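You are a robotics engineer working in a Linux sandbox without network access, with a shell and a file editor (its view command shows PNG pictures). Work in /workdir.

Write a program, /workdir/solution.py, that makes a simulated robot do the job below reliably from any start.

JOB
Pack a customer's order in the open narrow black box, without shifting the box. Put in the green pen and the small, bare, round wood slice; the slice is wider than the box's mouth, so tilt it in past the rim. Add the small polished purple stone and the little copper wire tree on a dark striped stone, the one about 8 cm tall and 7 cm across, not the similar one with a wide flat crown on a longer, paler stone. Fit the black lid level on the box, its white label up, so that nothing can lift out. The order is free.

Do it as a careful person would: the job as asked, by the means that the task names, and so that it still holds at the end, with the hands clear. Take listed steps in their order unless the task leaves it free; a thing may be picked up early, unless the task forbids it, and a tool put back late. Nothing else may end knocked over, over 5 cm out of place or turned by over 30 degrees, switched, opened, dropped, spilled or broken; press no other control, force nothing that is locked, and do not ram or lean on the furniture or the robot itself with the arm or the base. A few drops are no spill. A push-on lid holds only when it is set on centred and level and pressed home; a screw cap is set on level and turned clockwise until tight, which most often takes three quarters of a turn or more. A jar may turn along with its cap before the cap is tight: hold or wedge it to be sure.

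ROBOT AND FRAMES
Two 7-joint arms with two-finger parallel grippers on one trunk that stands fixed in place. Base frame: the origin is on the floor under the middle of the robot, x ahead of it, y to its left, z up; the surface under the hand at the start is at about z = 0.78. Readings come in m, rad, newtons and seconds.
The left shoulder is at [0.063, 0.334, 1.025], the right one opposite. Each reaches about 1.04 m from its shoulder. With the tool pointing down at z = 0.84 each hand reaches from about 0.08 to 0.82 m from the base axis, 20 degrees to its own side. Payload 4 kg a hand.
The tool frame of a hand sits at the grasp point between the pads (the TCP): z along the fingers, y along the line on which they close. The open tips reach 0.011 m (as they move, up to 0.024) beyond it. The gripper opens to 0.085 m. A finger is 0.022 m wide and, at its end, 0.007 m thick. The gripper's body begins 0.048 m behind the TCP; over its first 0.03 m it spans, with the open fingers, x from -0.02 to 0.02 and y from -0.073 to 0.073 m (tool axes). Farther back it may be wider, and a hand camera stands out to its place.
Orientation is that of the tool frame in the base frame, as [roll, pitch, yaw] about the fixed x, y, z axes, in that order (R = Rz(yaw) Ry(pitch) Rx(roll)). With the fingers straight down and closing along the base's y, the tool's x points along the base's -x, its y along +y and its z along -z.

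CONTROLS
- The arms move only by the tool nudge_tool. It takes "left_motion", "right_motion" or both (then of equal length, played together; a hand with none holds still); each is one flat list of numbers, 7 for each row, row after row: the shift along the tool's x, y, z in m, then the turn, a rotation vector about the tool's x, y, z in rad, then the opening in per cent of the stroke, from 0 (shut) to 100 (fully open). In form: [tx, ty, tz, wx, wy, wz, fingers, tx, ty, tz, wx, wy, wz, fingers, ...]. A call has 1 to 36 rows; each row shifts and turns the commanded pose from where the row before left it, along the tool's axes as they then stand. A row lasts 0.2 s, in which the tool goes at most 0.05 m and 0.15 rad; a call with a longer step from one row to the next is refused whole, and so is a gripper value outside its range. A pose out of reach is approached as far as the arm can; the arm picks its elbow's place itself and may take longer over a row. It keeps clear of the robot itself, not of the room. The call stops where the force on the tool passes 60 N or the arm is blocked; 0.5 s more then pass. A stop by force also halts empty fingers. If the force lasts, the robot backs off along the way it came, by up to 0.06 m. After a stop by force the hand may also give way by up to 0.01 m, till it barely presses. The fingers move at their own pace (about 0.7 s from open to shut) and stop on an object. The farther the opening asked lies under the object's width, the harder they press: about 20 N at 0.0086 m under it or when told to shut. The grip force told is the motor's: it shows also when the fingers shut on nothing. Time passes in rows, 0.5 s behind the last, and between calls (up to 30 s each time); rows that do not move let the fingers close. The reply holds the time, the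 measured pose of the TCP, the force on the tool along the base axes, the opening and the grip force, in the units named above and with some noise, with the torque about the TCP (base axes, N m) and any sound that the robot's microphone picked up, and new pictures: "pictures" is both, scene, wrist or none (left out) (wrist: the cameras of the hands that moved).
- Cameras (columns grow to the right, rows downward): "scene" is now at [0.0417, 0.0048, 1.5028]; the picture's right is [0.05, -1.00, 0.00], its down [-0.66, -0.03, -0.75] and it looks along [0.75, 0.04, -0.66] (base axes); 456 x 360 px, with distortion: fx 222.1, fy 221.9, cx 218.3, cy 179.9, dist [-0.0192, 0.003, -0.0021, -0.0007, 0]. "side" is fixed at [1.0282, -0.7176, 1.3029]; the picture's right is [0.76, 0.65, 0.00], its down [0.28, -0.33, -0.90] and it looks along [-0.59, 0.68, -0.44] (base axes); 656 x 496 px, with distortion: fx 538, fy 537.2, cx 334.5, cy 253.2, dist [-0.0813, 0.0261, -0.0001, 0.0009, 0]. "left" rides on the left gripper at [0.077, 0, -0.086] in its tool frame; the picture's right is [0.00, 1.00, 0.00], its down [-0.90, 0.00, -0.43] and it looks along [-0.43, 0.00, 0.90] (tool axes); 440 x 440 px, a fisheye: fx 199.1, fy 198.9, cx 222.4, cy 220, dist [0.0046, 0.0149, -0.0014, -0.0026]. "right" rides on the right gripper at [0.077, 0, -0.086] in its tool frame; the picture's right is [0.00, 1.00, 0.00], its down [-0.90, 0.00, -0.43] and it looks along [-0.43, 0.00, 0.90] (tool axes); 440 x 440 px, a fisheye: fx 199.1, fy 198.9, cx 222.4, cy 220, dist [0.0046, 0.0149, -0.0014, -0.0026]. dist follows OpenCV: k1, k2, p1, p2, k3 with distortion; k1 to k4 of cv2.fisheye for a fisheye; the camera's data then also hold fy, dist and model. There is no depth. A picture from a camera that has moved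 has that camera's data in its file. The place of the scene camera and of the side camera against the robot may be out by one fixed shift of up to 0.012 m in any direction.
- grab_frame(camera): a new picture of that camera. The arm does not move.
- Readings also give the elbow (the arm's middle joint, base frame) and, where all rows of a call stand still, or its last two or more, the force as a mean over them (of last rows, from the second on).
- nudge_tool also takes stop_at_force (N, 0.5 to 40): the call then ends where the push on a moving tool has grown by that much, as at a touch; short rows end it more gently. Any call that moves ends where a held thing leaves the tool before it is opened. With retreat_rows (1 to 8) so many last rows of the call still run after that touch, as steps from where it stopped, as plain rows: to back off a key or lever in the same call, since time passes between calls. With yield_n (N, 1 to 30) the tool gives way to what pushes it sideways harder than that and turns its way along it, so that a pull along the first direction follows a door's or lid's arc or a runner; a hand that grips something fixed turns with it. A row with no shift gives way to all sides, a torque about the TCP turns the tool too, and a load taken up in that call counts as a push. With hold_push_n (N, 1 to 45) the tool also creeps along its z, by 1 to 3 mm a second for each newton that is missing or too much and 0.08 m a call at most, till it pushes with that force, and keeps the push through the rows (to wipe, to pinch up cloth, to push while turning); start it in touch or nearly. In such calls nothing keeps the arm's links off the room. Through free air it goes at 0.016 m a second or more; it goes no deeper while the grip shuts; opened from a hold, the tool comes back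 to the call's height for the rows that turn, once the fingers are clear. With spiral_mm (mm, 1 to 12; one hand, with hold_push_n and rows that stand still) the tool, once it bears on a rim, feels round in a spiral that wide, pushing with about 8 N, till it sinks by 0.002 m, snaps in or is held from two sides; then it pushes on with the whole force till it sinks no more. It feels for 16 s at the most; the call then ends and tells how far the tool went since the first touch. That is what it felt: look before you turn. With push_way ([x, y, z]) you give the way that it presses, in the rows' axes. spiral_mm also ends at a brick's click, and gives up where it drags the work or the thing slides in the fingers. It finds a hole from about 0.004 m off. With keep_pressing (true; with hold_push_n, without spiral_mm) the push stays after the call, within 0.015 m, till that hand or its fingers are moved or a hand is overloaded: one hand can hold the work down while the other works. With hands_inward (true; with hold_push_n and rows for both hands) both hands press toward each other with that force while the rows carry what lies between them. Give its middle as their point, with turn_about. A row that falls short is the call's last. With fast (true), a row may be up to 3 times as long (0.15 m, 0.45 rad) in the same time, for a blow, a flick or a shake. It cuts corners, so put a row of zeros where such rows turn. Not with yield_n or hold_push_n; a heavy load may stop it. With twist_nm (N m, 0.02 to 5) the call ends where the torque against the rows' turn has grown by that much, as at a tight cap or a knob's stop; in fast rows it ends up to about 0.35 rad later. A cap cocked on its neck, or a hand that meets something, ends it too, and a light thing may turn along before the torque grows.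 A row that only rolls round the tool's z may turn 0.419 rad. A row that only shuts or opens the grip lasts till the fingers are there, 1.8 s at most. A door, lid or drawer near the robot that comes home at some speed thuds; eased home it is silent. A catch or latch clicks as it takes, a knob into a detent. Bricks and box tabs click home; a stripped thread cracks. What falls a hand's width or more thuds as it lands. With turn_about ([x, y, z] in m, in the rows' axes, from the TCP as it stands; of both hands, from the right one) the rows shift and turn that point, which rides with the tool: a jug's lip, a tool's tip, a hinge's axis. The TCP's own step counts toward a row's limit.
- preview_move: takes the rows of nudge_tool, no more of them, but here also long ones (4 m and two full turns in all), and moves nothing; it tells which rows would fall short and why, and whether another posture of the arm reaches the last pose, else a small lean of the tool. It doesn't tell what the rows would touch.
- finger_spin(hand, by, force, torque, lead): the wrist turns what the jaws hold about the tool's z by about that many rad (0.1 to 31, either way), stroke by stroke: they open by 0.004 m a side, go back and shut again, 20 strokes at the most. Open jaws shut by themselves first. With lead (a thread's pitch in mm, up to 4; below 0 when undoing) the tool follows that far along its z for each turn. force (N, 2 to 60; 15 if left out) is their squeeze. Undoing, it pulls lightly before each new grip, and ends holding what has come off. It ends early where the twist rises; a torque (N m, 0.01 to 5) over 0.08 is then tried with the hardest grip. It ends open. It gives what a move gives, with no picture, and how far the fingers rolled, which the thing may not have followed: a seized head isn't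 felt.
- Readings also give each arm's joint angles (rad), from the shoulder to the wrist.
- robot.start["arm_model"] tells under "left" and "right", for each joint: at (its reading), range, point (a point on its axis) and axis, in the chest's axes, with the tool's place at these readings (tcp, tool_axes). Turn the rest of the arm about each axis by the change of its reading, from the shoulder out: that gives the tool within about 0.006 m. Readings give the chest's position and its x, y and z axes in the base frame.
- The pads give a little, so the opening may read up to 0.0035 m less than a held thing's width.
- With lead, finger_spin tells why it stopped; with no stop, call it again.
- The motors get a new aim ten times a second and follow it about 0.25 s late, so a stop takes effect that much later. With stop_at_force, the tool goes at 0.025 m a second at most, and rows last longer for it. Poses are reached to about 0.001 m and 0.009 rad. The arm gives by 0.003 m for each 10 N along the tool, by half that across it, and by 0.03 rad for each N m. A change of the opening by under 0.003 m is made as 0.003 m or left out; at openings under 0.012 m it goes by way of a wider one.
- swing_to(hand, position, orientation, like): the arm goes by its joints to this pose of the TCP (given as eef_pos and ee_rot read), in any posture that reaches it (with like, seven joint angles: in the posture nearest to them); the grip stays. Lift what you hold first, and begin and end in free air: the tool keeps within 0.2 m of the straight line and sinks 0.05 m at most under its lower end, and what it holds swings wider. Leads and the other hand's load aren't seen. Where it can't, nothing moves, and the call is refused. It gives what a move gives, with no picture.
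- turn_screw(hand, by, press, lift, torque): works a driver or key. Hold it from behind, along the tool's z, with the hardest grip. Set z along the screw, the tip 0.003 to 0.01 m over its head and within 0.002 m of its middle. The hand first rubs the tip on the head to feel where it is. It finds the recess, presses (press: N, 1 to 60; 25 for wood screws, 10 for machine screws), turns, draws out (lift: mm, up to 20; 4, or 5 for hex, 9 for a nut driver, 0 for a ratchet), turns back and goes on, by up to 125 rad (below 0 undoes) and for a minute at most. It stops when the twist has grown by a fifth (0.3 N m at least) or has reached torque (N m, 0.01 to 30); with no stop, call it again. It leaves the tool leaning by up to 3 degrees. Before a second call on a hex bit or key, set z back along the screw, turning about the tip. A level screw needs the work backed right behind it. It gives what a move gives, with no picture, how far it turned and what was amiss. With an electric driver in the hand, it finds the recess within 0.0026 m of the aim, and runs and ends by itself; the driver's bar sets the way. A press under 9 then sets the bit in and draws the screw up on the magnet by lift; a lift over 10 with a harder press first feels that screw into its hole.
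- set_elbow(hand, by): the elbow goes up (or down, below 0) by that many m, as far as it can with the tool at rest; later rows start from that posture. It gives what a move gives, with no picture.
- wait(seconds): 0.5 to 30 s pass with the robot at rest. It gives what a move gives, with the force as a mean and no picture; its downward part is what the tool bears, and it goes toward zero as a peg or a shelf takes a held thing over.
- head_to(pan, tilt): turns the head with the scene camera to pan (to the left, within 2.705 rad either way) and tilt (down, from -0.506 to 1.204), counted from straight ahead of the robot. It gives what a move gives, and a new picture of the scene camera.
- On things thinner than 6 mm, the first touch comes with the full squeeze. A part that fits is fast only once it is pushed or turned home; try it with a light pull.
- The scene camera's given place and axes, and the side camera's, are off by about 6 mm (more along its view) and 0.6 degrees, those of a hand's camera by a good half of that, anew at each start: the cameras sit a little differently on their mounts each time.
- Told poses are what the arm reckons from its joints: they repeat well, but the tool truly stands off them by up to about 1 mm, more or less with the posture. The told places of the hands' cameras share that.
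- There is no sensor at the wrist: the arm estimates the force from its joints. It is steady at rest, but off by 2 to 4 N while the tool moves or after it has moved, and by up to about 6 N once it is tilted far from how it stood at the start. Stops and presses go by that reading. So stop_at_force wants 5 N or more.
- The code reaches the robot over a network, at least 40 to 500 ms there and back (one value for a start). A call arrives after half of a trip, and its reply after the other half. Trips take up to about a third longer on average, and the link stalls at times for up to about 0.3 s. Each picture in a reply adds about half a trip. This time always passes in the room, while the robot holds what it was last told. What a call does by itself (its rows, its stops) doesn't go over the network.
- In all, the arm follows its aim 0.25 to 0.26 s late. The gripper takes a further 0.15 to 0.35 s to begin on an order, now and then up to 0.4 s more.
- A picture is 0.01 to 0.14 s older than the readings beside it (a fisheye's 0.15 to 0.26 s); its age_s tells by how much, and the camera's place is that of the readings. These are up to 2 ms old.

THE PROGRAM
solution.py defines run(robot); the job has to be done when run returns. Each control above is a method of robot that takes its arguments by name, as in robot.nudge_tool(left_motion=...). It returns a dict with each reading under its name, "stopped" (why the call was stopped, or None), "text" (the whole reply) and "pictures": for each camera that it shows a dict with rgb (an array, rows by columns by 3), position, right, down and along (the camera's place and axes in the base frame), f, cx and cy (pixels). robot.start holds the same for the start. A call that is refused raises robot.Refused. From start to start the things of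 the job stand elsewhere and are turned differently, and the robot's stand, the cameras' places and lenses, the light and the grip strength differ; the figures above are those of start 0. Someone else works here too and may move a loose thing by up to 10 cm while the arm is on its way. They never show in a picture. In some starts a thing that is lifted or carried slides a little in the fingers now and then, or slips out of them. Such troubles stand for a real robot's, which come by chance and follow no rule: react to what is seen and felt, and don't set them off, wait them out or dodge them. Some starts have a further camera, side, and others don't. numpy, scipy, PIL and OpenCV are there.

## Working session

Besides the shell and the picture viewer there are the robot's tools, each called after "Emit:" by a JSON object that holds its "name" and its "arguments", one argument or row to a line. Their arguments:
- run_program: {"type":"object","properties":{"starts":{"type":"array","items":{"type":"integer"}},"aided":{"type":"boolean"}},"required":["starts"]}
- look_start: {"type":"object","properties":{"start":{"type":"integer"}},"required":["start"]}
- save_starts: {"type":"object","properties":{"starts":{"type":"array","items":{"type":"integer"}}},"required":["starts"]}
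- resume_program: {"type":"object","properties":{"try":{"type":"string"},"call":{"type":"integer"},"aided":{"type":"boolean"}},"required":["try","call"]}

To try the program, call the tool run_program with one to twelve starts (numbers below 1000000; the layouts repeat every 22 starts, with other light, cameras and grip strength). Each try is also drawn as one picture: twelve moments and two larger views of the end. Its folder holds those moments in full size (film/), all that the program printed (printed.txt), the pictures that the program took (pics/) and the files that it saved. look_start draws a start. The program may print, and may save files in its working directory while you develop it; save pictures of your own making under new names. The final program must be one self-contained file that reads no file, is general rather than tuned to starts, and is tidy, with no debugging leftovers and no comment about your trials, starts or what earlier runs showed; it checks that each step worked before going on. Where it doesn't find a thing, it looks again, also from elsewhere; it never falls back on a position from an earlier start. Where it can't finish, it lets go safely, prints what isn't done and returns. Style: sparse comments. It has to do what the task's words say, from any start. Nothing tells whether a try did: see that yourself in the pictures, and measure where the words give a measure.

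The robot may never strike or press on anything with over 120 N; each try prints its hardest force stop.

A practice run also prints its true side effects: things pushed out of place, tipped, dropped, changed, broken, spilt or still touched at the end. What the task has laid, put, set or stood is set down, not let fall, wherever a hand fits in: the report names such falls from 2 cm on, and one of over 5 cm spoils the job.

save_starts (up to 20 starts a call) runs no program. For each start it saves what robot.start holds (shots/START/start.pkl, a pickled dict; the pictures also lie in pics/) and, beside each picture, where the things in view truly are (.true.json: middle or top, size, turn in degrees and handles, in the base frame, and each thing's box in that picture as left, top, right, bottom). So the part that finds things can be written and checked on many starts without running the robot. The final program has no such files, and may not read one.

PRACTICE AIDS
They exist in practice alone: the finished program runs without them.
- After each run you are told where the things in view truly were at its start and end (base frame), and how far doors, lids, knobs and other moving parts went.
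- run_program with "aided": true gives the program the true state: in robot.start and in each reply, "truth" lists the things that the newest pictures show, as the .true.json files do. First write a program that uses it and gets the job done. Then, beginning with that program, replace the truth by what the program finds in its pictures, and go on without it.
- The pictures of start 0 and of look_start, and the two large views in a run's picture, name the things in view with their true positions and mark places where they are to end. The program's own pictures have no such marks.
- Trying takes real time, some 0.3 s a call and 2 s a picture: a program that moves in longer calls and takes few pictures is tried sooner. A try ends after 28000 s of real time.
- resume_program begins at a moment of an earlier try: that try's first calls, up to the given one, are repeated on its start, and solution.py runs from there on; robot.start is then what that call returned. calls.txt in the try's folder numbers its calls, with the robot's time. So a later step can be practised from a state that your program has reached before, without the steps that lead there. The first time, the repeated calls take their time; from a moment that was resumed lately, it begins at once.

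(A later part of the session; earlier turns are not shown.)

View /workdir/v/a.png

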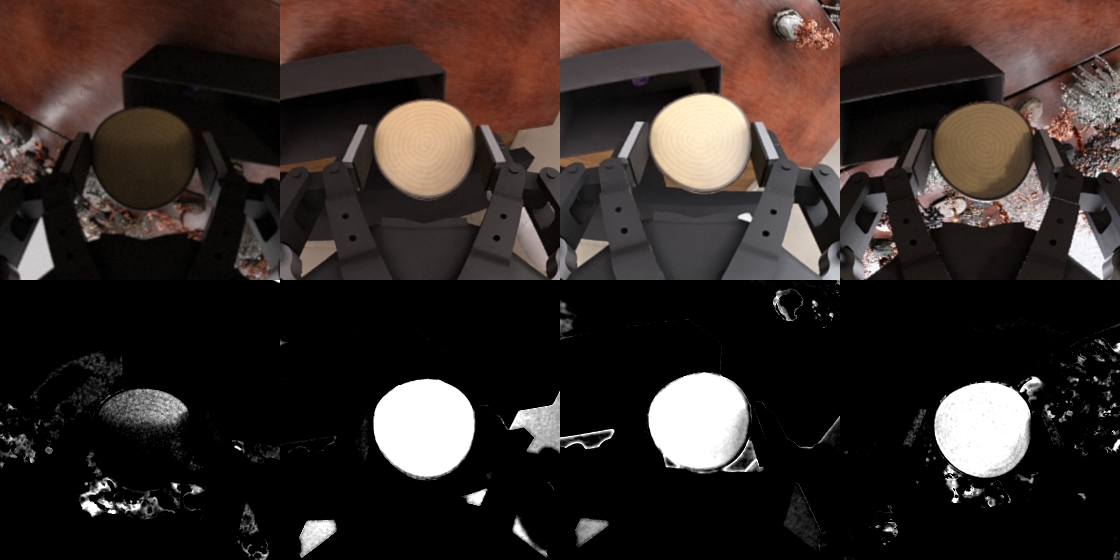

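```bash
cd /workdir && wc -l src/*.py && cat src/e_job.py
```

```text
  181 src/a_geom.py
  144 src/b1_view.py
  165 src/b2_find.py
  139 src/b3_tree.py
  145 src/b4_locate.py
  334 src/c_plan.py
  113 src/d_move.py
  406 src/e_job.py
   82 src/x_aided.py
  105 src/x_dev.py
   41 src/x_drop.py
   24 src/x_grip.py
   13 src/x_survey.py
    7 src/x_test.py
 1899 total


# ---------------------------------------------------------------- the job

ORDER = ("pen", "stone", "slice", "tree", "lid")
# How far under a thing's width the fingers are sent, and the least force that will do. A hard grip would dent the lid.
FIRMNESS = {"pen": (0.01, 12), "stone": (0.004, 2), "slice": (0.004, 12), "tree": (0.004, 12), "lid": (0.003, 3)}
# Where the left hand stops to look over the bench: x, y, z, yaw and forward lean. The right hand keeps beside it.
STATIONS = [(0.50, 0.47, 1.06, 1.2, 0.0), (0.57, 0.44, 0.98, 1.9, 0.25), (0.46, 0.38, 0.96, 2.6, 0.0),
            (0.58, 0.32, 1.06, 3.3, 0.3), (0.50, 0.27, 0.96, 4.3, 0.0), (0.56, 0.20, 0.97, 4.5, 0.35),
            (0.47, 0.15, 1.04, 3.6, 0.0), (0.57, 0.10, 0.98, 2.6, 0.35), (0.54, 0.04, 0.96, 1.4, 0.35)]


class Moved(Trouble):
    """A thing was found again a little way off; the rest of the bench is still known."""


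def parked(hand):
    return tool_pose((0.36, 0.68 * OUTWARD[hand], 1.0), np.zeros(3), np.pi + 0.86 * OUTWARD[hand])


class Job:
    def __init__(self, robot):
        self.robot, self.arms = robot, Arms(robot)
        self.mounts = {hand: np.zeros(6) for hand in SHOULDER}
        self.bench = None
        self.hand, self.load = None, None
        self.end = 1
        self.surveys, self.searches = 0, 0
        self.upset, self.stale = False, True
        self.released, self.done = set(), set()

    # ---- looking

    def look(self, hand=None):
        hand = hand or self.hand
        picture = self.robot.grab_frame(camera=hand)["pictures"][hand]
        return View(picture, self.arms.pose(hand), self.arms.gap(hand), self.mounts[hand])

    def survey(self):
        """Looks over the whole bench with both hands, each time from other places, and finds what is still to be packed."""
        offset = np.array([-0.02 * (self.surveys % 3), 0.03 * (self.surveys % 2), 0.0])
        self.surveys += 1
        if self.hand:
            self.park()
        views = []
        for *place, yaw, lean in STATIONS:
            self.arms.go({hand: [tool_pose(offset + place - (0, 0.46 * (hand == "right"), 0), (0, -lean, 0), yaw * OUTWARD[hand])]
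                          for hand in SHOULDER})
            views += [self.look(hand) for hand in SHOULDER]
        self.park()
        if self.bench is None:
            calibrate(views, self.mounts)
            self.bench = Bench(*bench_edges(views))
        bench = self.bench
        if "box" in bench.things:
            self.relocate("box", views)
        for name in SIZE:
            if name not in self.done and not (name == "box" and name in bench.things):
                bench.things.pop(name, None)
                pose, margin = locate(name, views, bench.area())
                if margin > 0 and not bench.over_box(middle_of(name, pose)):
                    bench.things[name] = pose
        bench.stock = stock_map(views, bench.back, bench.things)
        self.stale = False

    def relocate(self, name, views):
        """Brings a thing's pose up to date from fresh views. Returns whether they show it."""
        known = self.bench.things[name]
        pose, margin = refit(name, views, known)
        if margin < 0.1:
            elsewhere = locate(name, views, self.bench.area(*known[:2, 3], 0.16))
            pose, margin = max((pose, margin + 0.1), elsewhere, key=lambda f: f[1])
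        if margin > 0:
            flipped = name == "box" and angle_of(inverse(known) @ pose) > np.pi / 2
            self.bench.things[name] = pose @ HALF_TURN if flipped else pose
        return margin > 0

    def confirm(self, name, view):
        known = self.bench.things[name]
        if not self.relocate(name, [view]):
            raise Trouble(f"the {name} is not where it was")
        change = inverse(known) @ self.bench.things[name]
        if np.linalg.norm(change[:3, 3]) > 0.008 or angle_of(change) > (0.6 if name == "stone" else 0.3):
            raise Moved(f"the {name} has moved")

    def check_load(self):
        """Measures how the load sits in the fingers now. Returns the view past it."""
        view = self.look()
        if not self.arms.holding(self.hand):
            raise Trouble(f"the {self.load.name} left the fingers")
        if not self.load.follow(view):
            raise Trouble(f"the {self.load.name} has slid in the fingers")
        return view.past(self.load)

    def go_over_box(self, hand=None):
        """Takes an empty hand's camera over the middle of the box."""
        box = self.bench.things["box"]
        hand = hand or self.hand or ("left" if box[1, 3] > 0 else "right")
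        self.use(hand)
        poses = [box @ turn(z=yaw) @ shift(0.065, 0, RIM + 0.06) @ DOWN for yaw in np.arange(8) * np.pi / 4]
        now = self.arms.pose(hand)
        self.arms.opening[hand] = STROKE
        self.travel(min(poses, key=lambda T: 2 * strain(hand, self.above(T)) + angle_of(inverse(now) @ T)))

    def look_into_box(self, hand=None):
        self.go_over_box(hand)
        view = self.look()
        if not self.relocate("box", [view]):
            raise Trouble("the box is not where it was")
        return view

    def find_in_box(self, name):
        view = self.look_into_box()
        return place_in_box(name, view, self.bench.things["box"])

    # ---- carrying

    def park(self, hands=tuple(SHOULDER)):
        self.arms.opening.update({hand: STROKE for hand in hands})
        with suppress(Trouble):
            self.arms.go({hand: [parked(hand)] for hand in hands})
        for hand in hands:
            self.arms.unwind(hand, parked(hand))
        self.hand = None

    def use(self, hand):
        if self.hand not in (None, hand):
            self.park([self.hand])
        self.hand = hand

    def above(self, T):
        return self.bench.raised(T, self.load.name, self.load.held) if self.load else self.bench.raised(T)

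    def rise(self):
        now, load = self.arms.pose(self.hand), self.load
        if load and (now @ load.held)[0, 3] > self.bench.back - 0.01:
            self.arms.go({self.hand: self.bench.way_out(now, load.name, load.held)}, step=0.02)
        self.arms.go({self.hand: [self.above(self.arms.pose(self.hand))]}, step=0.02)

    def travel(self, goal):
        """Takes the empty hand over everything to above the goal."""
        poses = self.arms.path(self.hand, [self.above(goal)], 0.03, 0.12)
        self.arms.go({self.hand: [self.above(T) for T in poses[1:]]}, step=0.045)

    def carry(self, goal):
        """Lifts the load and takes it to above the goal, low, and along the safest lane of the bench."""
        self.rise()
        arms, hand, bench, goal = self.arms, self.hand, self.bench, self.above(goal)
        straight = arms.path(hand, [goal], 0.01, 0.05)
        bends = [straight[int(share * len(straight))] for share in (0.2, 0.8)]
        lanes = [[shift(x - T[0, 3]) @ T for T in bends] for x in np.arange(bench.front + 0.08, bench.back - 0.06, 0.035)]
        ways = [[self.above(shift(z=-1) @ T) for T in arms.path(hand, lane + [goal], 0.02, 0.1)[:-1]] + [goal]
                for lane in [[], *lanes]]
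        arms.go({hand: min(ways, key=lambda way: bench.carrying_cost(hand, way, self.load.name, self.load.held))}, step=0.025)

    def lower(self, goals):
        if self.arms.feel(self.hand, goals):
            raise Trouble("something is in the way")

    def pick(self, name, plan):
        arms, hand, grip, things = self.arms, plan.hand, plan.grip, self.bench.things
        self.use(hand)
        self.bench.tries[hand, grip.pose.tobytes()] += 1
        arms.opening[hand] = STROKE
        self.travel(things[name] @ grip.pose)
        view = self.look()
        self.confirm(name, view)
        if name == "lid" and not labelled([view], things[name]):
            raise Trouble("the lid's label is not up")
        arms.opening[hand] = grip.opening
        self.lower([short_of(things[name] @ grip.pose, 0.045)])
        self.confirm(name, self.look())
        goal = things[name] @ grip.pose
        self.lower([short_of(goal, 0.04), short_of(goal, 0.008)])
        if name in ("pen", "stone"):
            goal = self.feel_table(goal, grip)
        if arms.feel(hand, [goal]) and arms.miss(hand, goal) > 0.003:
            raise Trouble(f"the fingers did not get round the {name}")
        if not arms.grasp(hand, grip.width, *FIRMNESS[name]):
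            raise Trouble(f"the fingers missed the {name}")
        self.load = Load(name, inverse(grip.pose))
        if name in ("pen", "slice", "lid"):
            self.load.learn(self.look())

    def feel_table(self, goal, grip):
        """Corrects the height of a low grip by touching the table with the open fingers."""
        open_tips = apply(goal, hand_points(grip.opening))[:, 2].min()
        touched = self.arms.feel(self.hand, [shift(z=TABLE - open_tips - 0.005) @ goal], force=6.0)
        error = self.arms.pose(self.hand)[2, 3] - goal[2, 3] + open_tips - TABLE
        if error > 0.004:
            raise Trouble("the fingers landed on something")
        return shift(z=error * touched) @ goal

    def let_go(self, opening):
        self.arms.fingers(self.hand, opening)
        self.load = None

    def set_down(self, spot, opening):
        arms, name, goal = self.arms, self.load.name, spot @ inverse(self.load.held)
        self.carry(goal)
        arms.feel(self.hand, [shift(z=0.02) @ goal, shift(z=-0.008) @ goal], force=6.0)
        if not arms.holding(self.hand):
            raise Trouble(f"the {name} left the fingers")
        if arms.pose(self.hand)[2, 3] > goal[2, 3] + 0.02:
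            raise Trouble(f"the {name} did not reach the table")
        self.bench.things[name] = on_table(*spot[:2, 3], heading(spot))
        self.let_go(opening)
        arms.feel(self.hand, [arms.pose(self.hand) @ shift(z=-0.025)])
        self.rise()

    def shove(self, plan):
        start, end = plan.target
        self.use(plan.hand)
        self.arms.opening[plan.hand] = 0.0
        self.travel(start)
        self.lower([start])
        self.stale = True
        self.arms.feel(plan.hand, [end], force=8.0)
        self.arms.feel(plan.hand, [start])
        self.rise()

    # ---- packing

    def put_in(self, plan):
        arms, hand, load, things = self.arms, self.hand, self.load, self.bench.things

        def way(aside=0.0):
            slide = attitude_of(load.held @ plan.grip.pose)
            if angle_of(slide) > 0.35:
                raise Trouble(f"the {load.name} has turned in the fingers")
            attitude = plan.target @ inverse(slide) if load.name in ("pen", "tree") else plan.target
            return [things["box"] @ shift(y=aside) @ T for T in way_in(load.name, load.held, plan.grip.width, attitude, self.end)]

        self.carry(way()[0])
        for aside in (0.0, 0.0025, -0.0025):
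            self.confirm("box", self.check_load())
            poses = way(aside)
            touched = arms.feel(hand, poses)
            bottom = apply(arms.pose(hand) @ load.held, thing_points(load.name))[:, 2].min() - TABLE - FLOOR
            back = [T for T in poses[::-1] if T[2, 3] > arms.pose(hand)[2, 3] + 0.002]
            if not touched or not arms.holding(hand) or bottom < 0.017:
                break
            arms.feel(hand, back + [self.above(poses[0])], force=25.0)
        else:
            raise Trouble(f"the {load.name} does not go in")
        if arms.holding(hand):
            self.released.add(load.name)
        self.let_go(max(arms.gap(hand), plan.grip.width) + 0.006)
        arms.feel(hand, back + [self.above(poses[0])], force=25.0)
        del things[load.name]
        if self.find_in_box(load.name) is None:
            raise Trouble(f"the {load.name} does not show in the box")
        self.done.add(load.name)

    def make_room(self):
        """Rolls the slice to an end of the box if it lies where the tree is to stand."""
        for _ in range(3):
            place = self.find_in_box("slice")
            if place is not None and abs(place) > 0.01:
                self.end = int(np.sign(place))
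            if place is None or abs(place) > 0.02:
                return
            box = self.bench.things["box"]
            ways = [(hand, [box @ T for T in rolling_way(place, self.end, yaw)])
                    for hand in SHOULDER for yaw in (np.pi / 2, -np.pi / 2)]
            hand, way = min(ways, key=lambda w: sum(strain(w[0], T) for T in w[1]) + (w[0] != self.hand))
            self.use(hand)
            self.arms.opening[hand] = 0.0
            self.travel(way[0])
            blocked = self.arms.feel(hand, way[:3])
            self.arms.feel(hand, way[:1] if blocked else way[3:], force=25.0)

    def put_on(self, plan):
        arms, hand, load, things = self.arms, self.hand, self.load, self.bench.things
        turned = turn(z=np.pi * (abs(heading(plan.target @ inverse(plan.grip.pose))) > 1.5))

        def tool(lid):
            return things["box"] @ lid @ turned @ inverse(load.held)

        corners = sorted(product((1, -1), repeat=2), key=lambda corner: strain(hand, tool(lid_way(corner, 0.0)[0])))
        for corner, push in zip(corners, (0.001, 0.002, 0.003)):
            self.carry(tool(shift(z=RIM)))
            self.check_load()
            arms.feel(hand, [tool(T) for T in lid_way(corner, push)])
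            self.check_load()
            if np.linalg.norm((arms.pose(hand) @ load.held - things["box"] @ SEATED)[:3, 3]) < 0.008:
                break
        else:
            raise Trouble("the lid does not go on")
        self.let_go(STROKE)
        del things["lid"]
        self.rise()
        self.press_lid()

    def press_lid(self):
        """Checks that the lid lies on the box, label up, and presses it home at both ends."""
        arms, hand, box = self.arms, self.hand, self.bench.things["box"]
        view = self.look()
        lid, margin = refit("lid", [view], box @ SEATED)
        if margin < 0 or np.linalg.norm((lid - box @ SEATED)[:3, 3]) > 0.012 or not labelled([view], lid):
            raise Trouble("the lid does not sit on the box")
        arms.fingers(hand, 0.02)
        attitude = tool_pose(np.zeros(3), np.zeros(3), lean_and_yaw(arms.pose(hand))[1])
        for x in (-0.045, 0.045):
            top = shift(*apply(lid, (x, 0, SIZE["lid"][2] + tip_reach(0.02)))) @ attitude
            arms.go({hand: [shift(z=0.025) @ top]})
            touched = arms.feel(hand, [shift(z=-0.016) @ top], force=10.0)
            height = (arms.pose(hand) - top)[2, 3]
            arms.go({hand: [shift(z=0.025) @ top]})
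            if not touched or height > 0.004:
                raise Trouble("the lid is not home")
        self.rise()
        self.done.add("lid")

    def advance(self, name):
        """Packs the thing, or first moves it to where it can be gripped for that."""
        if not self.done & {"stone", "slice", "tree"}:
            self.end = self.bench.better_end()
        if name == "tree":
            self.make_room()
        direct = self.bench.packing_plan(name, self.end)
        detour = NO_PLAN if direct.cost < 4 else self.bench.shifting_plan(name, self.end)
        least = min(direct.cost, detour.cost)
        push = NO_PLAN if least < 9 else self.bench.shoving_plan(name)
        if push.cost + 9 < least:
            self.shove(push)
        elif detour.cost + 3 < direct.cost:
            self.pick(name, detour)
            self.set_down(detour.target, detour.grip.opening)
        elif direct is NO_PLAN:
            raise Trouble(f"there is no way to grip the {name}")
        elif name == "lid":
            self.look_into_box(direct.hand)
            self.pick(name, direct)
            self.put_on(direct)
        else:
            self.pick(name, direct)
            self.put_in(direct)

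    # ---- the whole

    def put_aside(self):
        name, gap = self.load.name, self.arms.gap(self.hand)
        grip = Grip(inverse(self.load.held), min(gap + 0.02, STROKE), gap, 0)
        was = self.bench.things[name]
        rest = inverse(on_table(*was[:2, 3], heading(was))) @ was
        spots = [spot @ rest for spot in self.bench.free_spots(name)[:120]] + [was]
        self.set_down(min(spots, key=lambda spot: self.bench.grip_cost(self.hand, name, spot, grip)), grip.opening)

    def recover(self):
        """Leaves the hand empty and clear of the bench. A load goes to a free spot or, failing that, straight down."""
        arms, hand = self.arms, self.hand
        if self.load and arms.holding(hand):
            with suppress(Trouble):
                self.put_aside()
        if self.load and arms.holding(hand):
            arms.feel(hand, [shift(z=TABLE - arms.pose(hand)[2, 3]) @ arms.pose(hand)], force=6.0)
        if hand:
            self.let_go(arms.gap(hand) + 0.012)
            self.rise()
        self.upset = False

    def step(self, name):
        if self.upset:
            self.recover()
        if self.stale:
            self.survey()
        things = self.bench.things
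        self.searches += "box" not in things or name not in things
        if "box" not in things:
            raise Trouble("the box is not to be seen")
        if name in things:
            return self.advance(name)
        if name == "lid":
            self.go_over_box()
            self.press_lid()
        elif self.find_in_box(name) is not None or name in self.released:
            self.done.add(name)
        else:
            raise Trouble(f"the {name} is not to be seen")

    def run(self):
        for name in ORDER:
            if name == "lid" and len(self.done) < len(ORDER) - 1:
                break
            self.searches = 0
            for _ in range(16):
                try:
                    self.step(name)
                except (Trouble, self.robot.Refused) as trouble:
                    print(f"{name}: {trouble}")
                    self.upset, self.stale = True, self.stale or not isinstance(trouble, Moved)
                if name in self.done or self.searches > 3:
                    break
        with suppress(Trouble, self.robot.Refused):
            if self.upset:
                self.recover()
            self.park()


def run(robot):
    job = Job(robot)
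    job.run()
    missing = [name for name in ORDER if name not in job.done]
    print("Not done: " + ", ".join(missing) if missing else "The order is packed and the lid is on.")
```

```bash
cd /workdir && cat src/a_geom.py src/d_move.py
```

```text
"""Packs pen, purple stone, wood slice and wire tree into the black box and fits the lid."""
from collections import Counter, namedtuple
from contextlib import suppress
from functools import lru_cache
from itertools import combinations, product

import cv2
import numpy as np
from scipy.ndimage import distance_transform_edt, map_coordinates
from scipy.optimize import least_squares
from scipy.spatial import cKDTree
from scipy.spatial.transform import Rotation

TABLE = 0.78
# Length, width and height. A thing's frame lies under its middle, with x along its length.
SIZE = {
    "box": (0.162, 0.067, 0.097),
    "lid": (0.170, 0.075, 0.028),
    "pen": (0.142, 0.012, 0.010),
    "stone": (0.028, 0.022, 0.014),
    "slice": (0.068, 0.068, 0.014),
    "tree": (0.073, 0.059, 0.079),
}
INNER = (0.079, 0.0315)
FLOOR = 0.004
RIM = SIZE["box"][2]
LID_TOP = 0.003

SHOULDER = {"left": np.array([0.063, 0.334, 1.025]), "right": np.array([0.063, -0.334, 1.025])}
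OUTWARD = {"left": 1, "right": -1}
UPPER_ARM, FOREARM, WRIST = 0.4208, 0.3145, 0.3095
STROKE = 0.0852


# ---------------------------------------------------------------- poses

def turn(x=0.0, y=0.0, z=0.0):
    T = np.eye(4)
    T[:3, :3] = cv2.Rodrigues(np.array([x, y, z], float))[0]
    return T


def shift(x=0.0, y=0.0, z=0.0):
    T = np.eye(4)
    T[:3, 3] = x, y, z
    return T


def on_table(x, y, yaw=0.0):
    return shift(x, y, TABLE) @ turn(z=yaw)


def apply(T, points):
    return np.asarray(points) @ T[:3, :3].T + T[:3, 3]


def inverse(T):
    return np.linalg.inv(T)


def heading(T):
    return np.arctan2(T[1, 0], T[0, 0])


def wrap(angle):
    return (angle + np.pi) % (2 * np.pi) - np.pi


def angle_of(T):
    return np.arccos(np.clip((np.trace(T[:3, :3]) - 1) / 2, -1, 1))


def attitude_of(T):
    return shift(*-T[:3, 3]) @ T


def upright(T):
    return T[2, 2] > 0.9


def unit(v):
    return v / (np.linalg.norm(v, axis=-1, keepdims=True) + 1e-12)


DOWN = turn(y=np.pi)
HALF_TURN = turn(z=np.pi)
SEATED = shift(z=RIM + LID_TOP - SIZE["lid"][2])


def lean_and_yaw(T):
    axis = np.cross([0, 0, -1], T[:3, 2])
    lean = unit(axis) * np.arctan2(np.linalg.norm(axis), -T[2, 2])
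    return lean, heading(turn(*-lean) @ T @ DOWN)


def tool_pose(position, lean, yaw):
    return shift(*position) @ turn(*lean) @ turn(z=yaw) @ DOWN


# ---------------------------------------------------------------- the arm and its hand

def posture(hand, T):
    """With the elbow up: the span from shoulder to wrist, the wrist's bend, that bend's downward part, and its roll."""
    wrist = T[:3, 3] - WRIST * T[:3, 2]
    span = np.linalg.norm(wrist - SHOULDER[hand])
    way = (wrist - SHOULDER[hand]) / span
    d = np.clip(span, 0.2, 0.73)
    along = (d * d + UPPER_ARM ** 2 - FOREARM ** 2) / (2 * d)
    side = unit(np.array([-way[1], way[0], 0.0]))
    forearm = unit((d - along) * way - np.sqrt(UPPER_ARM ** 2 - along ** 2) * np.cross(way, side))
    x, y, z = forearm @ T[:3, :3]
    return span, np.arccos(np.clip(z, -1, 1)), np.cross(side, forearm) @ T[:3, 2], np.arctan2(y, -x) % (2 * np.pi)


def strain(hand, T):
    """0 for an easy pose, rising toward the arm's limits, infinite beyond them."""
    span, bend, flex, roll = posture(hand, T)
    roll = abs(roll - np.pi)
    if not (0.36 < span < 0.715 and bend < 1.92 and flex > 0.25 and roll < 2.75):
        return np.inf
    excess = (span - 0.66) / 0.055, (0.44 - span) / 0.08, (bend - 1.7) / 0.3, (0.5 - flex) / 0.25, (roll - 2.1) / 0.65
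    return sum(max(e, 0.0) ** 2 for e in excess)


def tip_reach(gap):
    return np.sqrt(0.0571 ** 2 - (gap / 2 - 0.005) ** 2) - 0.032


def block(low, high, spacing):
    axes = [np.linspace(a, b, int(np.ceil((b - a) / spacing)) + 1) for a, b in zip(low, high)]
    return np.array(list(product(*axes)))


@lru_cache(maxsize=None)
def hand_points(gap):
    """Points on the outside of the gripper, in the tool frame."""
    y, z = gap / 2, tip_reach(gap)
    knuckle = np.interp(gap, [0, 0.03, 0.064, 0.085], [0.062, 0.066, 0.069, 0.069])
    knuckle_z = np.interp(gap, [0, 0.03, 0.064, 0.085], [-0.063, -0.070, -0.079, -0.087])
    outline = np.array([
        (0.011, y, z), (0.011, y + 0.007, z), (0.011, y + 0.007, z - 0.006), (0.009, y + 0.014, z - 0.007),
        (0.011, y + 0.014, z - 0.038), (0.014, y + 0.029, z - 0.045), (0.016, y + 0.032, z - 0.052),
        (0.016, knuckle, knuckle_z), (0.016, knuckle - 0.003, knuckle_z - 0.008), (0.022, 0.040, -0.085),
        (0.034, 0.030, -0.100)])
    edge = np.vstack([np.linspace(a, b, int(np.linalg.norm(b - a) / 0.008) + 2) for a, b in zip(outline, outline[1:])])
    parts = [edge * (sx, sy, 1) for sx in (-1, 0, 1) for sy in (-1, 1)]
    parts.append(block((-0.02, -y - 0.01, z - 0.045), (0.02, y + 0.01, z - 0.045), 0.02))
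    parts.append(block((-0.058, -0.02, -0.125), (-0.03, 0.02, -0.085), 0.02))
    parts.append(block((0.06, -0.018, -0.12), (0.1, 0.018, -0.082), 0.02))
    parts.append(block((-0.08, -0.045, -0.18), (0.08, 0.045, -0.155), 0.04))
    ring = np.linspace(0, 2 * np.pi, 12, endpoint=False)
    for depth in np.arange(-0.11, -0.36, -0.04):
        parts.append(np.column_stack([0.047 * np.cos(ring), 0.047 * np.sin(ring), np.full(12, depth)]))
    return np.vstack(parts)


@lru_cache(maxsize=None)
def thing_points(name):
    length, width, height = SIZE[name]
    if name == "slice":
        ring = np.linspace(0, 2 * np.pi, 24, endpoint=False)
        return np.array([(length / 2 * np.cos(a), width / 2 * np.sin(a), z) for a in ring for z in (0, height)])
    if name == "tree":
        stone = base_surface()[0][::3]
        crown = [ball[:3] + way * ball[3] for ball in CROWN for way in np.vstack([np.eye(3), -np.eye(3)])]
        return np.vstack([stone[::4], stone[-20:], stone[-20:] * (0.85, 0.85, 0), crown])
    return block((-length / 2, -width / 2, 0), (length / 2, width / 2, height), 0.02)


def middle_of(name, pose):
    return apply(pose, (0, 0, SIZE[name][2] / 2))


def distances(name, pose, points):
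    half = np.array(SIZE[name]) / 2
    local = apply(inverse(pose), points) - (0, 0, half[2])
    if name in ("slice", "tree"):
        out = np.column_stack([np.hypot(local[:, 0], local[:, 1]) - half[0], abs(local[:, 2]) - half[2]])
    else:
        out = abs(local) - half
    return np.linalg.norm(np.maximum(out, 0), axis=1) + np.minimum(out.max(1), 0)


# ---------------------------------------------------------------- moving

PLAIN = [-0.86, 0.38, 0.0, 1.54, 0.0, 1.22, 0.0]


class Trouble(Exception):
    """A step did not work out; the caller looks again and tries anew."""


class Arms:
    def __init__(self, robot):
        self.robot = robot
        self.state = robot.start
        self.opening = {hand: STROKE for hand in SHOULDER}

    def pose(self, hand):
        T = shift(*self.state[hand + "_eef_pos"])
        T[:3, :3] = Rotation.from_euler("xyz", self.state[hand + "_ee_rot"]).as_matrix()
        return T

    def gap(self, hand):
        return self.state[hand + "_finger_gap"]

    def path(self, hand, goals, step, spin):
        """Evenly spaced poses through the goals, turning the way that the wrist's end stops allow."""
        poses = [self.pose(hand)]
        roll = np.pi + OUTWARD[hand] * self.state[hand + "_joint angles"][6]
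        for goal in goals:
            a, b = poses[-1][:3, 3], goal[:3, 3]
            (lean_a, yaw_a), (lean_b, yaw_b) = lean_and_yaw(poses[-1]), lean_and_yaw(goal)
            swing = wrap(yaw_b - yaw_a)

            def at(t):
                return tool_pose(a + (b - a) * t, lean_a + (lean_b - lean_a) * t, yaw_a + swing * t)

            rolls = [posture(hand, at(t))[3] for t in np.linspace(0, 1, 12)]
            reached = roll + np.unwrap(rolls)[-1] - rolls[0]
            if abs(swing) > 0.25 or np.linalg.norm(b - a) > 0.16:
                laps = np.round((reached - rolls[-1]) / (2 * np.pi))
                swing, reached = swing + 2 * np.pi * laps, reached - 2 * np.pi * laps
            roll = reached
            count = max(np.linalg.norm(b - a) / step, (abs(swing) + np.linalg.norm(lean_b - lean_a)) / spin, 1)
            poses += [at(t) for t in np.linspace(0, 1, int(np.ceil(count)) + 1)[1:]]
        return poses

    def rows(self, hand, poses):
        steps = [inverse(a) @ b for a, b in zip(poses, poses[1:])]
        fingers = float(np.clip(100 * self.opening[hand] / STROKE, 0, 100))
        return [[*S[:3, 3], *Rotation.from_matrix(S[:3, :3]).as_rotvec(), fingers] for S in steps]

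    def play(self, paths, **options):
        """Runs the paths of one or both hands together. Returns why the robot stopped early, or None."""
        count = max(len(poses) for poses in paths.values())
        rows = {hand: self.rows(hand, poses + poses[-1:] * (count - len(poses))) for hand, poses in paths.items()}
        for first in range(0, count - 1, 36):
            motions = {hand + "_motion": [float(v) for row in r[first:first + 36] for v in row] for hand, r in rows.items()}
            self.state = self.robot.nudge_tool(**motions, **options)
            if self.state["stopped"]:
                break
        return self.state["stopped"]

    def miss(self, hand, goal):
        error = inverse(goal) @ self.pose(hand)
        return np.linalg.norm(error[:3, 3]) + 0.1 * angle_of(error)

    def go(self, goals, step=0.04):
        """Moves one or both hands through free air, each through its list of goals, and lets them settle."""
        for _ in range(2):
            paths = {hand: self.path(hand, poses, step, 0.13) + poses[-1:] * 3 for hand, poses in goals.items()}
            if self.play(paths):
                raise Trouble(self.state["stopped"])
            for hand in goals:
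                self.raise_elbow(hand)
            goals = {hand: poses[-1:] for hand, poses in goals.items() if self.miss(hand, poses[-1]) > 0.006}
            if not goals:
                return
        raise Trouble("a pose was out of reach")

    def raise_elbow(self, hand):
        """Brings back an elbow that has drifted sideways, as the plans count on it being up."""
        way = unit(apply(self.pose(hand), (0, 0, -WRIST)) - SHOULDER[hand])
        side = unit(np.array([-way[1], way[0], 0.0]))
        elbow = np.array(self.state[hand + "_elbow"]) - SHOULDER[hand]
        if abs(elbow @ side) > 0.5 * elbow @ np.cross(way, side):
            self.state = self.robot.set_elbow(hand=hand, by=0.3)

    def unwind(self, hand, goal):
        """Swings the arm to the goal in its plain posture, if the shoulder or the wrist has flipped over."""
        joints = self.state[hand + "_joint angles"]
        if min(joints[1], joints[5]) < 0 or self.miss(hand, goal) > 0.03:
            orientation = Rotation.from_matrix(goal[:3, :3]).as_euler("xyz").tolist()
            self.state = self.robot.swing_to(hand=hand, position=goal[:3, 3].tolist(), orientation=orientation, like=PLAIN)

    def feel(self, hand, goals, force=7.0):
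        """Moves slowly through the goals until something is touched. Returns whether it was."""
        return bool(self.play({hand: self.path(hand, goals, 0.005, 0.04) + goals[-1:] * 2}, stop_at_force=force))

    def fingers(self, hand, opening):
        self.opening[hand] = min(max(opening, 0.0), STROKE)
        self.play({hand: [self.pose(hand)] * 3})

    def grasp(self, hand, width, squeeze, force):
        """Closes on a thing of about that width with at least that force. Returns whether such a thing is held."""
        for opening in (width - squeeze, width - 2.2 * squeeze):
            self.fingers(hand, opening)
            if self.holding(hand) and self.state[hand + "_gripper_force"] > force:
                break
        return self.holding(hand) and -0.0045 < self.gap(hand) - width < 0.009

    def holding(self, hand):
        return self.state[hand + "_gripper_force"] > 2 and self.gap(hand) > max(self.opening[hand] + 0.001, 0.005)
```

```bash
cd /workdir && cat src/b1_view.py src/b2_find.py
```

```text
# ---------------------------------------------------------------- pictures

def blur(image, sigma):
    return cv2.GaussianBlur(image, (0, 0), sigma)


def plane(xs, ys, z):
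    x, y = np.meshgrid(xs, ys, indexing="ij")
    return np.stack([x, y, np.full_like(x, z)], -1).astype(np.float32)


class View:
    """A picture from a hand camera. mount holds that camera's shift and turn from its told place."""

    def __init__(self, picture, tool, gap, mount, covers=()):
        self.picture, self.tool, self.gap, self.mount, self.covers = picture, tool, gap, mount, covers
        self.focal = np.array([picture["f"], picture["fy"]])
        self.centre = np.array([picture["cx"], picture["cy"]])
        self.told = shift(*picture["position"])
        self.told[:3, :3] = Rotation.from_matrix(np.transpose([picture[k] for k in ("right", "down", "along")])).as_matrix()
        self.rgb = picture["rgb"].astype(np.float32)
        self.maps = {}

    @property
    def pose(self):
        return self.told @ shift(*self.mount[:3]) @ turn(*self.mount[3:])

    def past(self, load):
        """The same view, less what the load hides."""
        return View(self.picture, self.tool, self.gap, self.mount, [apply(load.held, thing_points(load.name))])

    def bend(self, angle):
        k, a2 = self.picture["dist"], angle * angle
        return 1 + a2 * (float(k[0]) + a2 * (float(k[1]) + a2 * (float(k[2]) + a2 * float(k[3]))))

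    def project(self, points):
        points = np.asarray(points)
        seen = apply(inverse(self.pose).astype(points.dtype), points)
        off_axis = np.hypot(seen[..., 0], seen[..., 1]) + 1e-9
        angle = np.minimum(np.arctan2(off_axis, seen[..., 2]), 1.5)
        return seen[..., :2] * (angle * self.bend(angle) / off_axis)[..., None] * self.focal + self.centre

    def rays(self, pixels):
        flat = (np.asarray(pixels) - self.centre) / self.focal
        radius = np.linalg.norm(flat, axis=-1, keepdims=True) + 1e-9
        angle = radius
        for _ in range(4):
            angle = radius / self.bend(angle)
        return np.concatenate([flat * np.sin(angle) / radius, np.cos(angle)], -1) @ self.pose[:3, :3].T

    def at_height(self, pixels, z):
        rays, eye = self.rays(pixels), self.pose[:3, 3]
        return eye + rays * (z - eye[2]) / np.minimum(rays[..., 2:], -1e-3)

    def map(self, make):
        if make not in self.maps:
            self.maps[make] = make(self).astype(np.float32)
        return self.maps[make]

    def read(self, make, pixels):
        pixels = np.asarray(pixels, np.float32)
        flat = pixels.reshape(-1, 2)
        padded = np.vstack([flat, np.zeros((-len(flat) % 512, 2), np.float32)]).reshape(-1, 512, 2)
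        image = self.map(make)
        values = cv2.remap(image, padded, None, cv2.INTER_LINEAR).reshape(-1, *image.shape[2:])
        return values[:len(flat)].reshape(pixels.shape[:-1] + image.shape[2:])

    def sample(self, make, points):
        """A map's values where the points show, and whether they do."""
        pixels = self.project(points)
        return self.read(make, pixels), self.read(open_view, pixels) > 0.99


def open_view(view):
    """Where the picture shows more than the hand itself."""
    mask = np.zeros(view.rgb.shape[:2], np.uint8)
    cv2.circle(mask, tuple(view.centre.astype(int)), int(1.1 * view.focal[0]), 1, -1)
    mask[[0, -1]] = mask[:, [0, -1]] = 0
    y, z = view.gap / 2, tip_reach(view.gap)
    half = [block((-0.012, y, z - 0.04), (0.012, y + 0.013, z), 0.01),
            np.vstack([block((-0.021, y - 0.004, z - 0.05), (0.021, y + 0.034, z - 0.036), 0.01),
                       block((-0.021, 0.004, -0.1), (0.021, 0.07, -0.09), 0.01)]),
            block((-0.04, 0, -0.13), (0.04, 0.04, -0.066), 0.01)]
    for part in [*half, *(part * (1, -1, 1) for part in half), *view.covers]:
        pixels = view.project(apply(view.tool, part))
        cv2.fillConvexPoly(mask, cv2.convexHull(np.int32(pixels.round())), 0)
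    return cv2.erode(mask, np.ones((3, 3)))


def colour(view):
    return view.rgb


def grain(view):
    brightness = np.log(view.rgb.sum(2) + 30)
    return np.tanh(12 * (blur(brightness, 0.7) - blur(brightness, 5)))


def table_matches(views, reach):
    """Pixel pairs at which two views show the same spot of the table's grain."""
    pitch, size = 0.001, 44
    xs, ys = np.arange(0.3, 0.8, pitch), np.arange(-0.55, 0.7, pitch)
    table = plane(xs, ys, TABLE)
    flats = []
    for view in views:
        values, shown = view.sample(grain, table)
        near = np.linalg.norm(table - view.pose[:3, 3], axis=-1) < 1.5 * (view.pose[2, 3] - TABLE)
        flats.append((values, shown & near))
    found = {}
    for i, j in product(range(reach, len(xs) - size - reach, 30), range(reach, len(ys) - size - reach, 30)):
        wide = np.s_[i - reach:i + size + reach, j - reach:j + size + reach]
        showing = [k for k, (_, shown) in enumerate(flats) if shown[wide].all()]
        for a, b in combinations(showing, 2):
            fit = cv2.matchTemplate(flats[b][0][wide], flats[a][0][i:i + size, j:j + size], cv2.TM_CCOEFF_NORMED)
            p, q = np.unravel_index(fit.argmax(), fit.shape)
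            if fit[p, q] < 0.55 or not (0 < p < 2 * reach and 0 < q < 2 * reach):
                continue
            slope = np.array([fit[p + 1, q] - fit[p - 1, q], fit[p, q + 1] - fit[p, q - 1]]) / 2
            curve = 2 * fit[p, q] - np.array([fit[p + 1, q] + fit[p - 1, q], fit[p, q + 1] + fit[p, q - 1]])
            if curve.min() > 0.02:
                spot = table[i + size // 2, j + size // 2].astype(float)
                found.setdefault((a, b), []).append((spot, spot + pitch * np.append((p - reach, q - reach) + slope / curve, 0)))
    return [(views[a], views[b], views[a].project(np.array(s)[:, 0]), views[b].project(np.array(s)[:, 1]))
            for (a, b), s in found.items()]


def calibrate(views, mounts):
    """Finds how each hand camera sits on its mount: all views must agree on the table top."""
    def disagreement(values):
        for mount, part in zip(mounts.values(), values.reshape(-1, 6)):
            mount[:] = part
        gaps = [(a.at_height(p, TABLE) - b.at_height(q, TABLE))[:, :2].ravel() for a, b, p, q in matches]
        return np.concatenate(gaps + [0.1 * values]) / 0.001

    values = np.zeros(6 * len(mounts))
    for reach, scales in ((16, (3.0, 1.0)), (4, (0.4,))):
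        matches = table_matches(views, reach)
        for scale in scales:
            values = least_squares(disagreement, values, loss="cauchy", f_scale=scale, x_scale=0.001, max_nfev=15).x
    for view in views:
        view.maps.pop(open_view)
    return disagreement(values)


# ---------------------------------------------------------------- finding plain shapes

def ramp(value, low, high):
    return np.clip((value - low) / (high - low), 0, 1)


def ratio(view, over, under):
    smooth = blur(view.rgb, 0.6) + 12
    return np.log(smooth[..., over] / smooth[..., under])


def green(view):
    return ramp(ratio(view, 1, 0), -0.1, 0.25) * ramp(ratio(view, 1, 2), 0.05, 0.2)


def purple(view):
    return ramp(ratio(view, 2, 1), 0.03, 0.25)


def pale(view):
    cream = np.interp(ratio(view, 1, 2), [0.04, 0.12, 0.5, 0.65], [0, 1, 1, 0])
    return cream * ramp(ratio(view, 0, 1), 0.32, 0.22) * ramp(view.rgb[..., 1], 35, 65)


def black(view):
    return ramp(ratio(view, 0, 1), 0.33, 0.17) * ramp(view.rgb[..., 1], 165, 125)


def bare_table(view):
    return ramp(ratio(view, 0, 1) - ratio(view, 1, 2), -0.02, 0.12)


def oval(a, b, z, count=24):
    angles = np.linspace(0, 2 * np.pi, count, endpoint=False)
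    return np.column_stack([a * np.cos(angles), b * np.sin(angles), np.full(count, z)])


def cuboid(name):
    length, width, height = SIZE[name]
    return np.array(list(product((-length / 2, length / 2), (-width / 2, width / 2), (0, height))))


# tint: how much a pixel looks like the thing; height: of its plainest section; corners: of the part that has the tint.
Look = namedtuple("Look", "tint height corners")
LOOKS = {
    "box": Look(black, RIM, cuboid("box")),
    "lid": Look(black, 0.028, cuboid("lid")),
    "pen": Look(green, 0.005, np.vstack([oval(0.0052, 0.0052, x, 12)[:, ::-1] for x in (-0.062, 0.02)]) + (0, 0.001, 0.005)),
    "stone": Look(purple, 0.007, np.vstack([oval(0.0138 * k, 0.011 * k, z)
                                            for k, z in ((0.6, 0.001), (0.9, 0.004), (1, 0.007), (0.9, 0.01), (0.6, 0.013))])),
    "slice": Look(pale, 0.014, oval(0.032, 0.032, 0.014, 48)),
}


def mosaic(views, make, xs, ys, z):
    """The mean of a map over the views on a level plane, the nearer views counting more, and their weight."""
    points = plane(xs, ys, z)
    total, weight = np.zeros((2, len(xs), len(ys)), np.float32)
    for view in views:
        values, shown = view.sample(make, points)
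        distance = np.linalg.norm(points - view.pose[:3, 3], axis=-1)
        share = shown * ramp((view.pose[2, 3] - z) / distance, 0.3, 0.8) ** 2 * (0.25 / distance) ** 2
        total += share * values
        weight += share
    return total / (weight + 1e-3), weight


def bench_edges(views):
    """The front and right edges of the work table, and the joint behind which the stock stands."""
    xs, ys = np.arange(0.2, 0.95, 0.002), np.arange(-0.7, 0.6, 0.002)
    table = mosaic(views, bare_table, xs, ys, TABLE)[0]
    light = mosaic(views, grain, xs, ys, TABLE)[0]
    middle = abs(ys - 0.1) < 0.4

    def step(profile):
        return np.convolve(profile, np.repeat([1.0, -1.0], 12), "valid").argmax() + 12

    front = step(np.median(table[:, middle], 1))
    back = front + 60 + np.median(light[front + 60:, middle], 1).argmin()
    return xs[front], xs[back], ys[step(np.median(table[front:back], 0))]


def candidates(name, views, area, count=4):
    """Poses within the area (x from, x to, y from, y to) at which the thing's section fits its tint best."""
    tint, height, corners = LOOKS[name]
    pitch = 0.002 if name in ("pen", "stone") else 0.003
    radius = int(np.linalg.norm(corners[:, :2], axis=1).max() / pitch) + 6
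    xs, ys = (np.arange(low - radius * pitch, high + radius * pitch, pitch) for low, high in (area[:2], area[2:]))
    values, weight = mosaic(views, tint, xs, ys, TABLE + height)
    yaws = np.radians({"slice": [0], "stone": range(0, 180, 30), "pen": range(0, 360, 6)}.get(name, range(0, 180, 5)))
    scores = []
    for yaw in yaws:
        inside = np.zeros((2 * radius + 1,) * 2, np.float32)
        hull = cv2.convexHull(np.int32((apply(turn(z=yaw), corners)[:, 1::-1] / pitch + radius) * 16))
        cv2.fillConvexPoly(inside, hull, 1, shift=4)
        around = cv2.dilate(inside, cv2.getStructuringElement(cv2.MORPH_ELLIPSE, (9, 9))) - inside
        scores.append(cv2.matchTemplate(values, inside / inside.sum() - around / around.sum(), cv2.TM_CCORR))
    scores, found = np.array(scores), []
    for _ in range(count):
        k, i, j = np.unravel_index(scores.argmax(), scores.shape)
        if scores[k, i, j] < 0.15:
            break
        found.append(on_table(xs[i + radius], ys[j + radius], yaws[k]))
        scores[:, max(i - 10, 0):i + 11, max(j - 10, 0):j + 11] = 0
    return found


def outline(view, pose, corners):
    """Points along the outline of a convex shape, in its own frame, and the outward directions in the picture."""
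    seen = apply(inverse(view.pose) @ pose, corners)
    toward = unit(seen.mean(0))
    right = unit(np.cross([0, 1, 0], toward))
    flat = seen @ np.transpose([right, np.cross(toward, right)]) / np.maximum(seen @ toward, 0.01)[:, None]
    loop = cv2.convexHull(np.float32(flat), returnPoints=False).ravel()
    lengths = np.linalg.norm(flat[np.roll(loop, -1)] - flat[loop], axis=1) * view.focal[0]
    run = np.append(0, np.cumsum(lengths))
    stations = np.arange(1.0, run[-1], 2.5)
    side = np.searchsorted(run, stations) - 1
    along = (corners[np.roll(loop, -1)] - corners[loop])[side]
    points = corners[loop][side] + along * ((stations - run[side]) / lengths[side])[:, None]
    tangent = unit(view.project(apply(pose, points + 0.01 * along)) - view.project(apply(pose, points)))
    return points, tangent[:, ::-1] * (1, -1)


def edges(view, pose, look, reach):
    """For each point of the outline that is in view: the nearest edge at which the thing's tint ends."""
    points, normals = outline(view, pose, look.corners)
    steps = np.arange(-reach - 2, reach + 2.1, 0.5)
    pixels = view.project(apply(pose, points))[:, None] + normals[:, None] * steps[:, None]
    shown = view.read(open_view, pixels[:, len(steps) // 2]) > 0.99
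    tint, rgb = view.read(look.tint, pixels), np.sqrt(view.read(colour, pixels) + 10)
    change = np.linalg.norm(rgb[:, 5:-3] - rgb[:, 3:-5], axis=-1)
    ending = ramp(tint[:, :-8] - tint[:, 8:], 0.1, 0.5)
    best = np.clip((change * ending * (1 - 0.4 * (steps[4:-4] / reach) ** 2)).argmax(1), 1, change.shape[1] - 2)
    rows = np.arange(len(points))
    before, peak, after = (change[rows, best + d] for d in (-1, 0, 1))
    offset = steps[4:-4][best] + 0.5 * np.clip((after - before) / np.maximum(4 * peak - 2 * (before + after), 1e-3), -1, 1)
    good = shown & (ending[rows, best] > 0.3) & (peak > 0.25)
    found = pixels[:, len(steps) // 2] + normals * offset[:, None]
    return (view, points[good], normals[good], found[good]), shown.sum()


def fit_outline(look, views, place, slack):
    """Finds the move for which place(move, view) puts the thing's outline on its edges; also the share that fits."""
    def misfit(move):
        gaps = [((view.project(apply(place(move, view), points)) - found) * normals).sum(1) + 1000 * move[-1]
                for view, points, normals, found in marks]
        return np.concatenate(gaps + [move[:-1] / slack, 3000 * move[-1:]])

    move = np.zeros(len(slack) + 1)
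    for reach in (8, 5, 3, 2):
        marks, shown = zip(*(edges(view, place(move, view), look, reach) for view in views))
        move = least_squares(misfit, move, loss="cauchy", f_scale=reach / 4, x_scale=0.001, max_nfev=12).x
    return move, (abs(misfit(move)[:-len(move)]) < 1.2).sum() / (sum(shown) + 10)


def showing(views, point, count):
    """The views that show a point best: from near, from above and clear of the fingers."""
    def merit(view):
        way = view.pose[:3, 3] - point
        return view.sample(colour, point + oval(0.03, 0.03, 0, 8))[1].mean() * way[2] / np.linalg.norm(way) ** 3

    return [view for view in sorted(views, key=merit, reverse=True)[:count] if merit(view) > 0]
```

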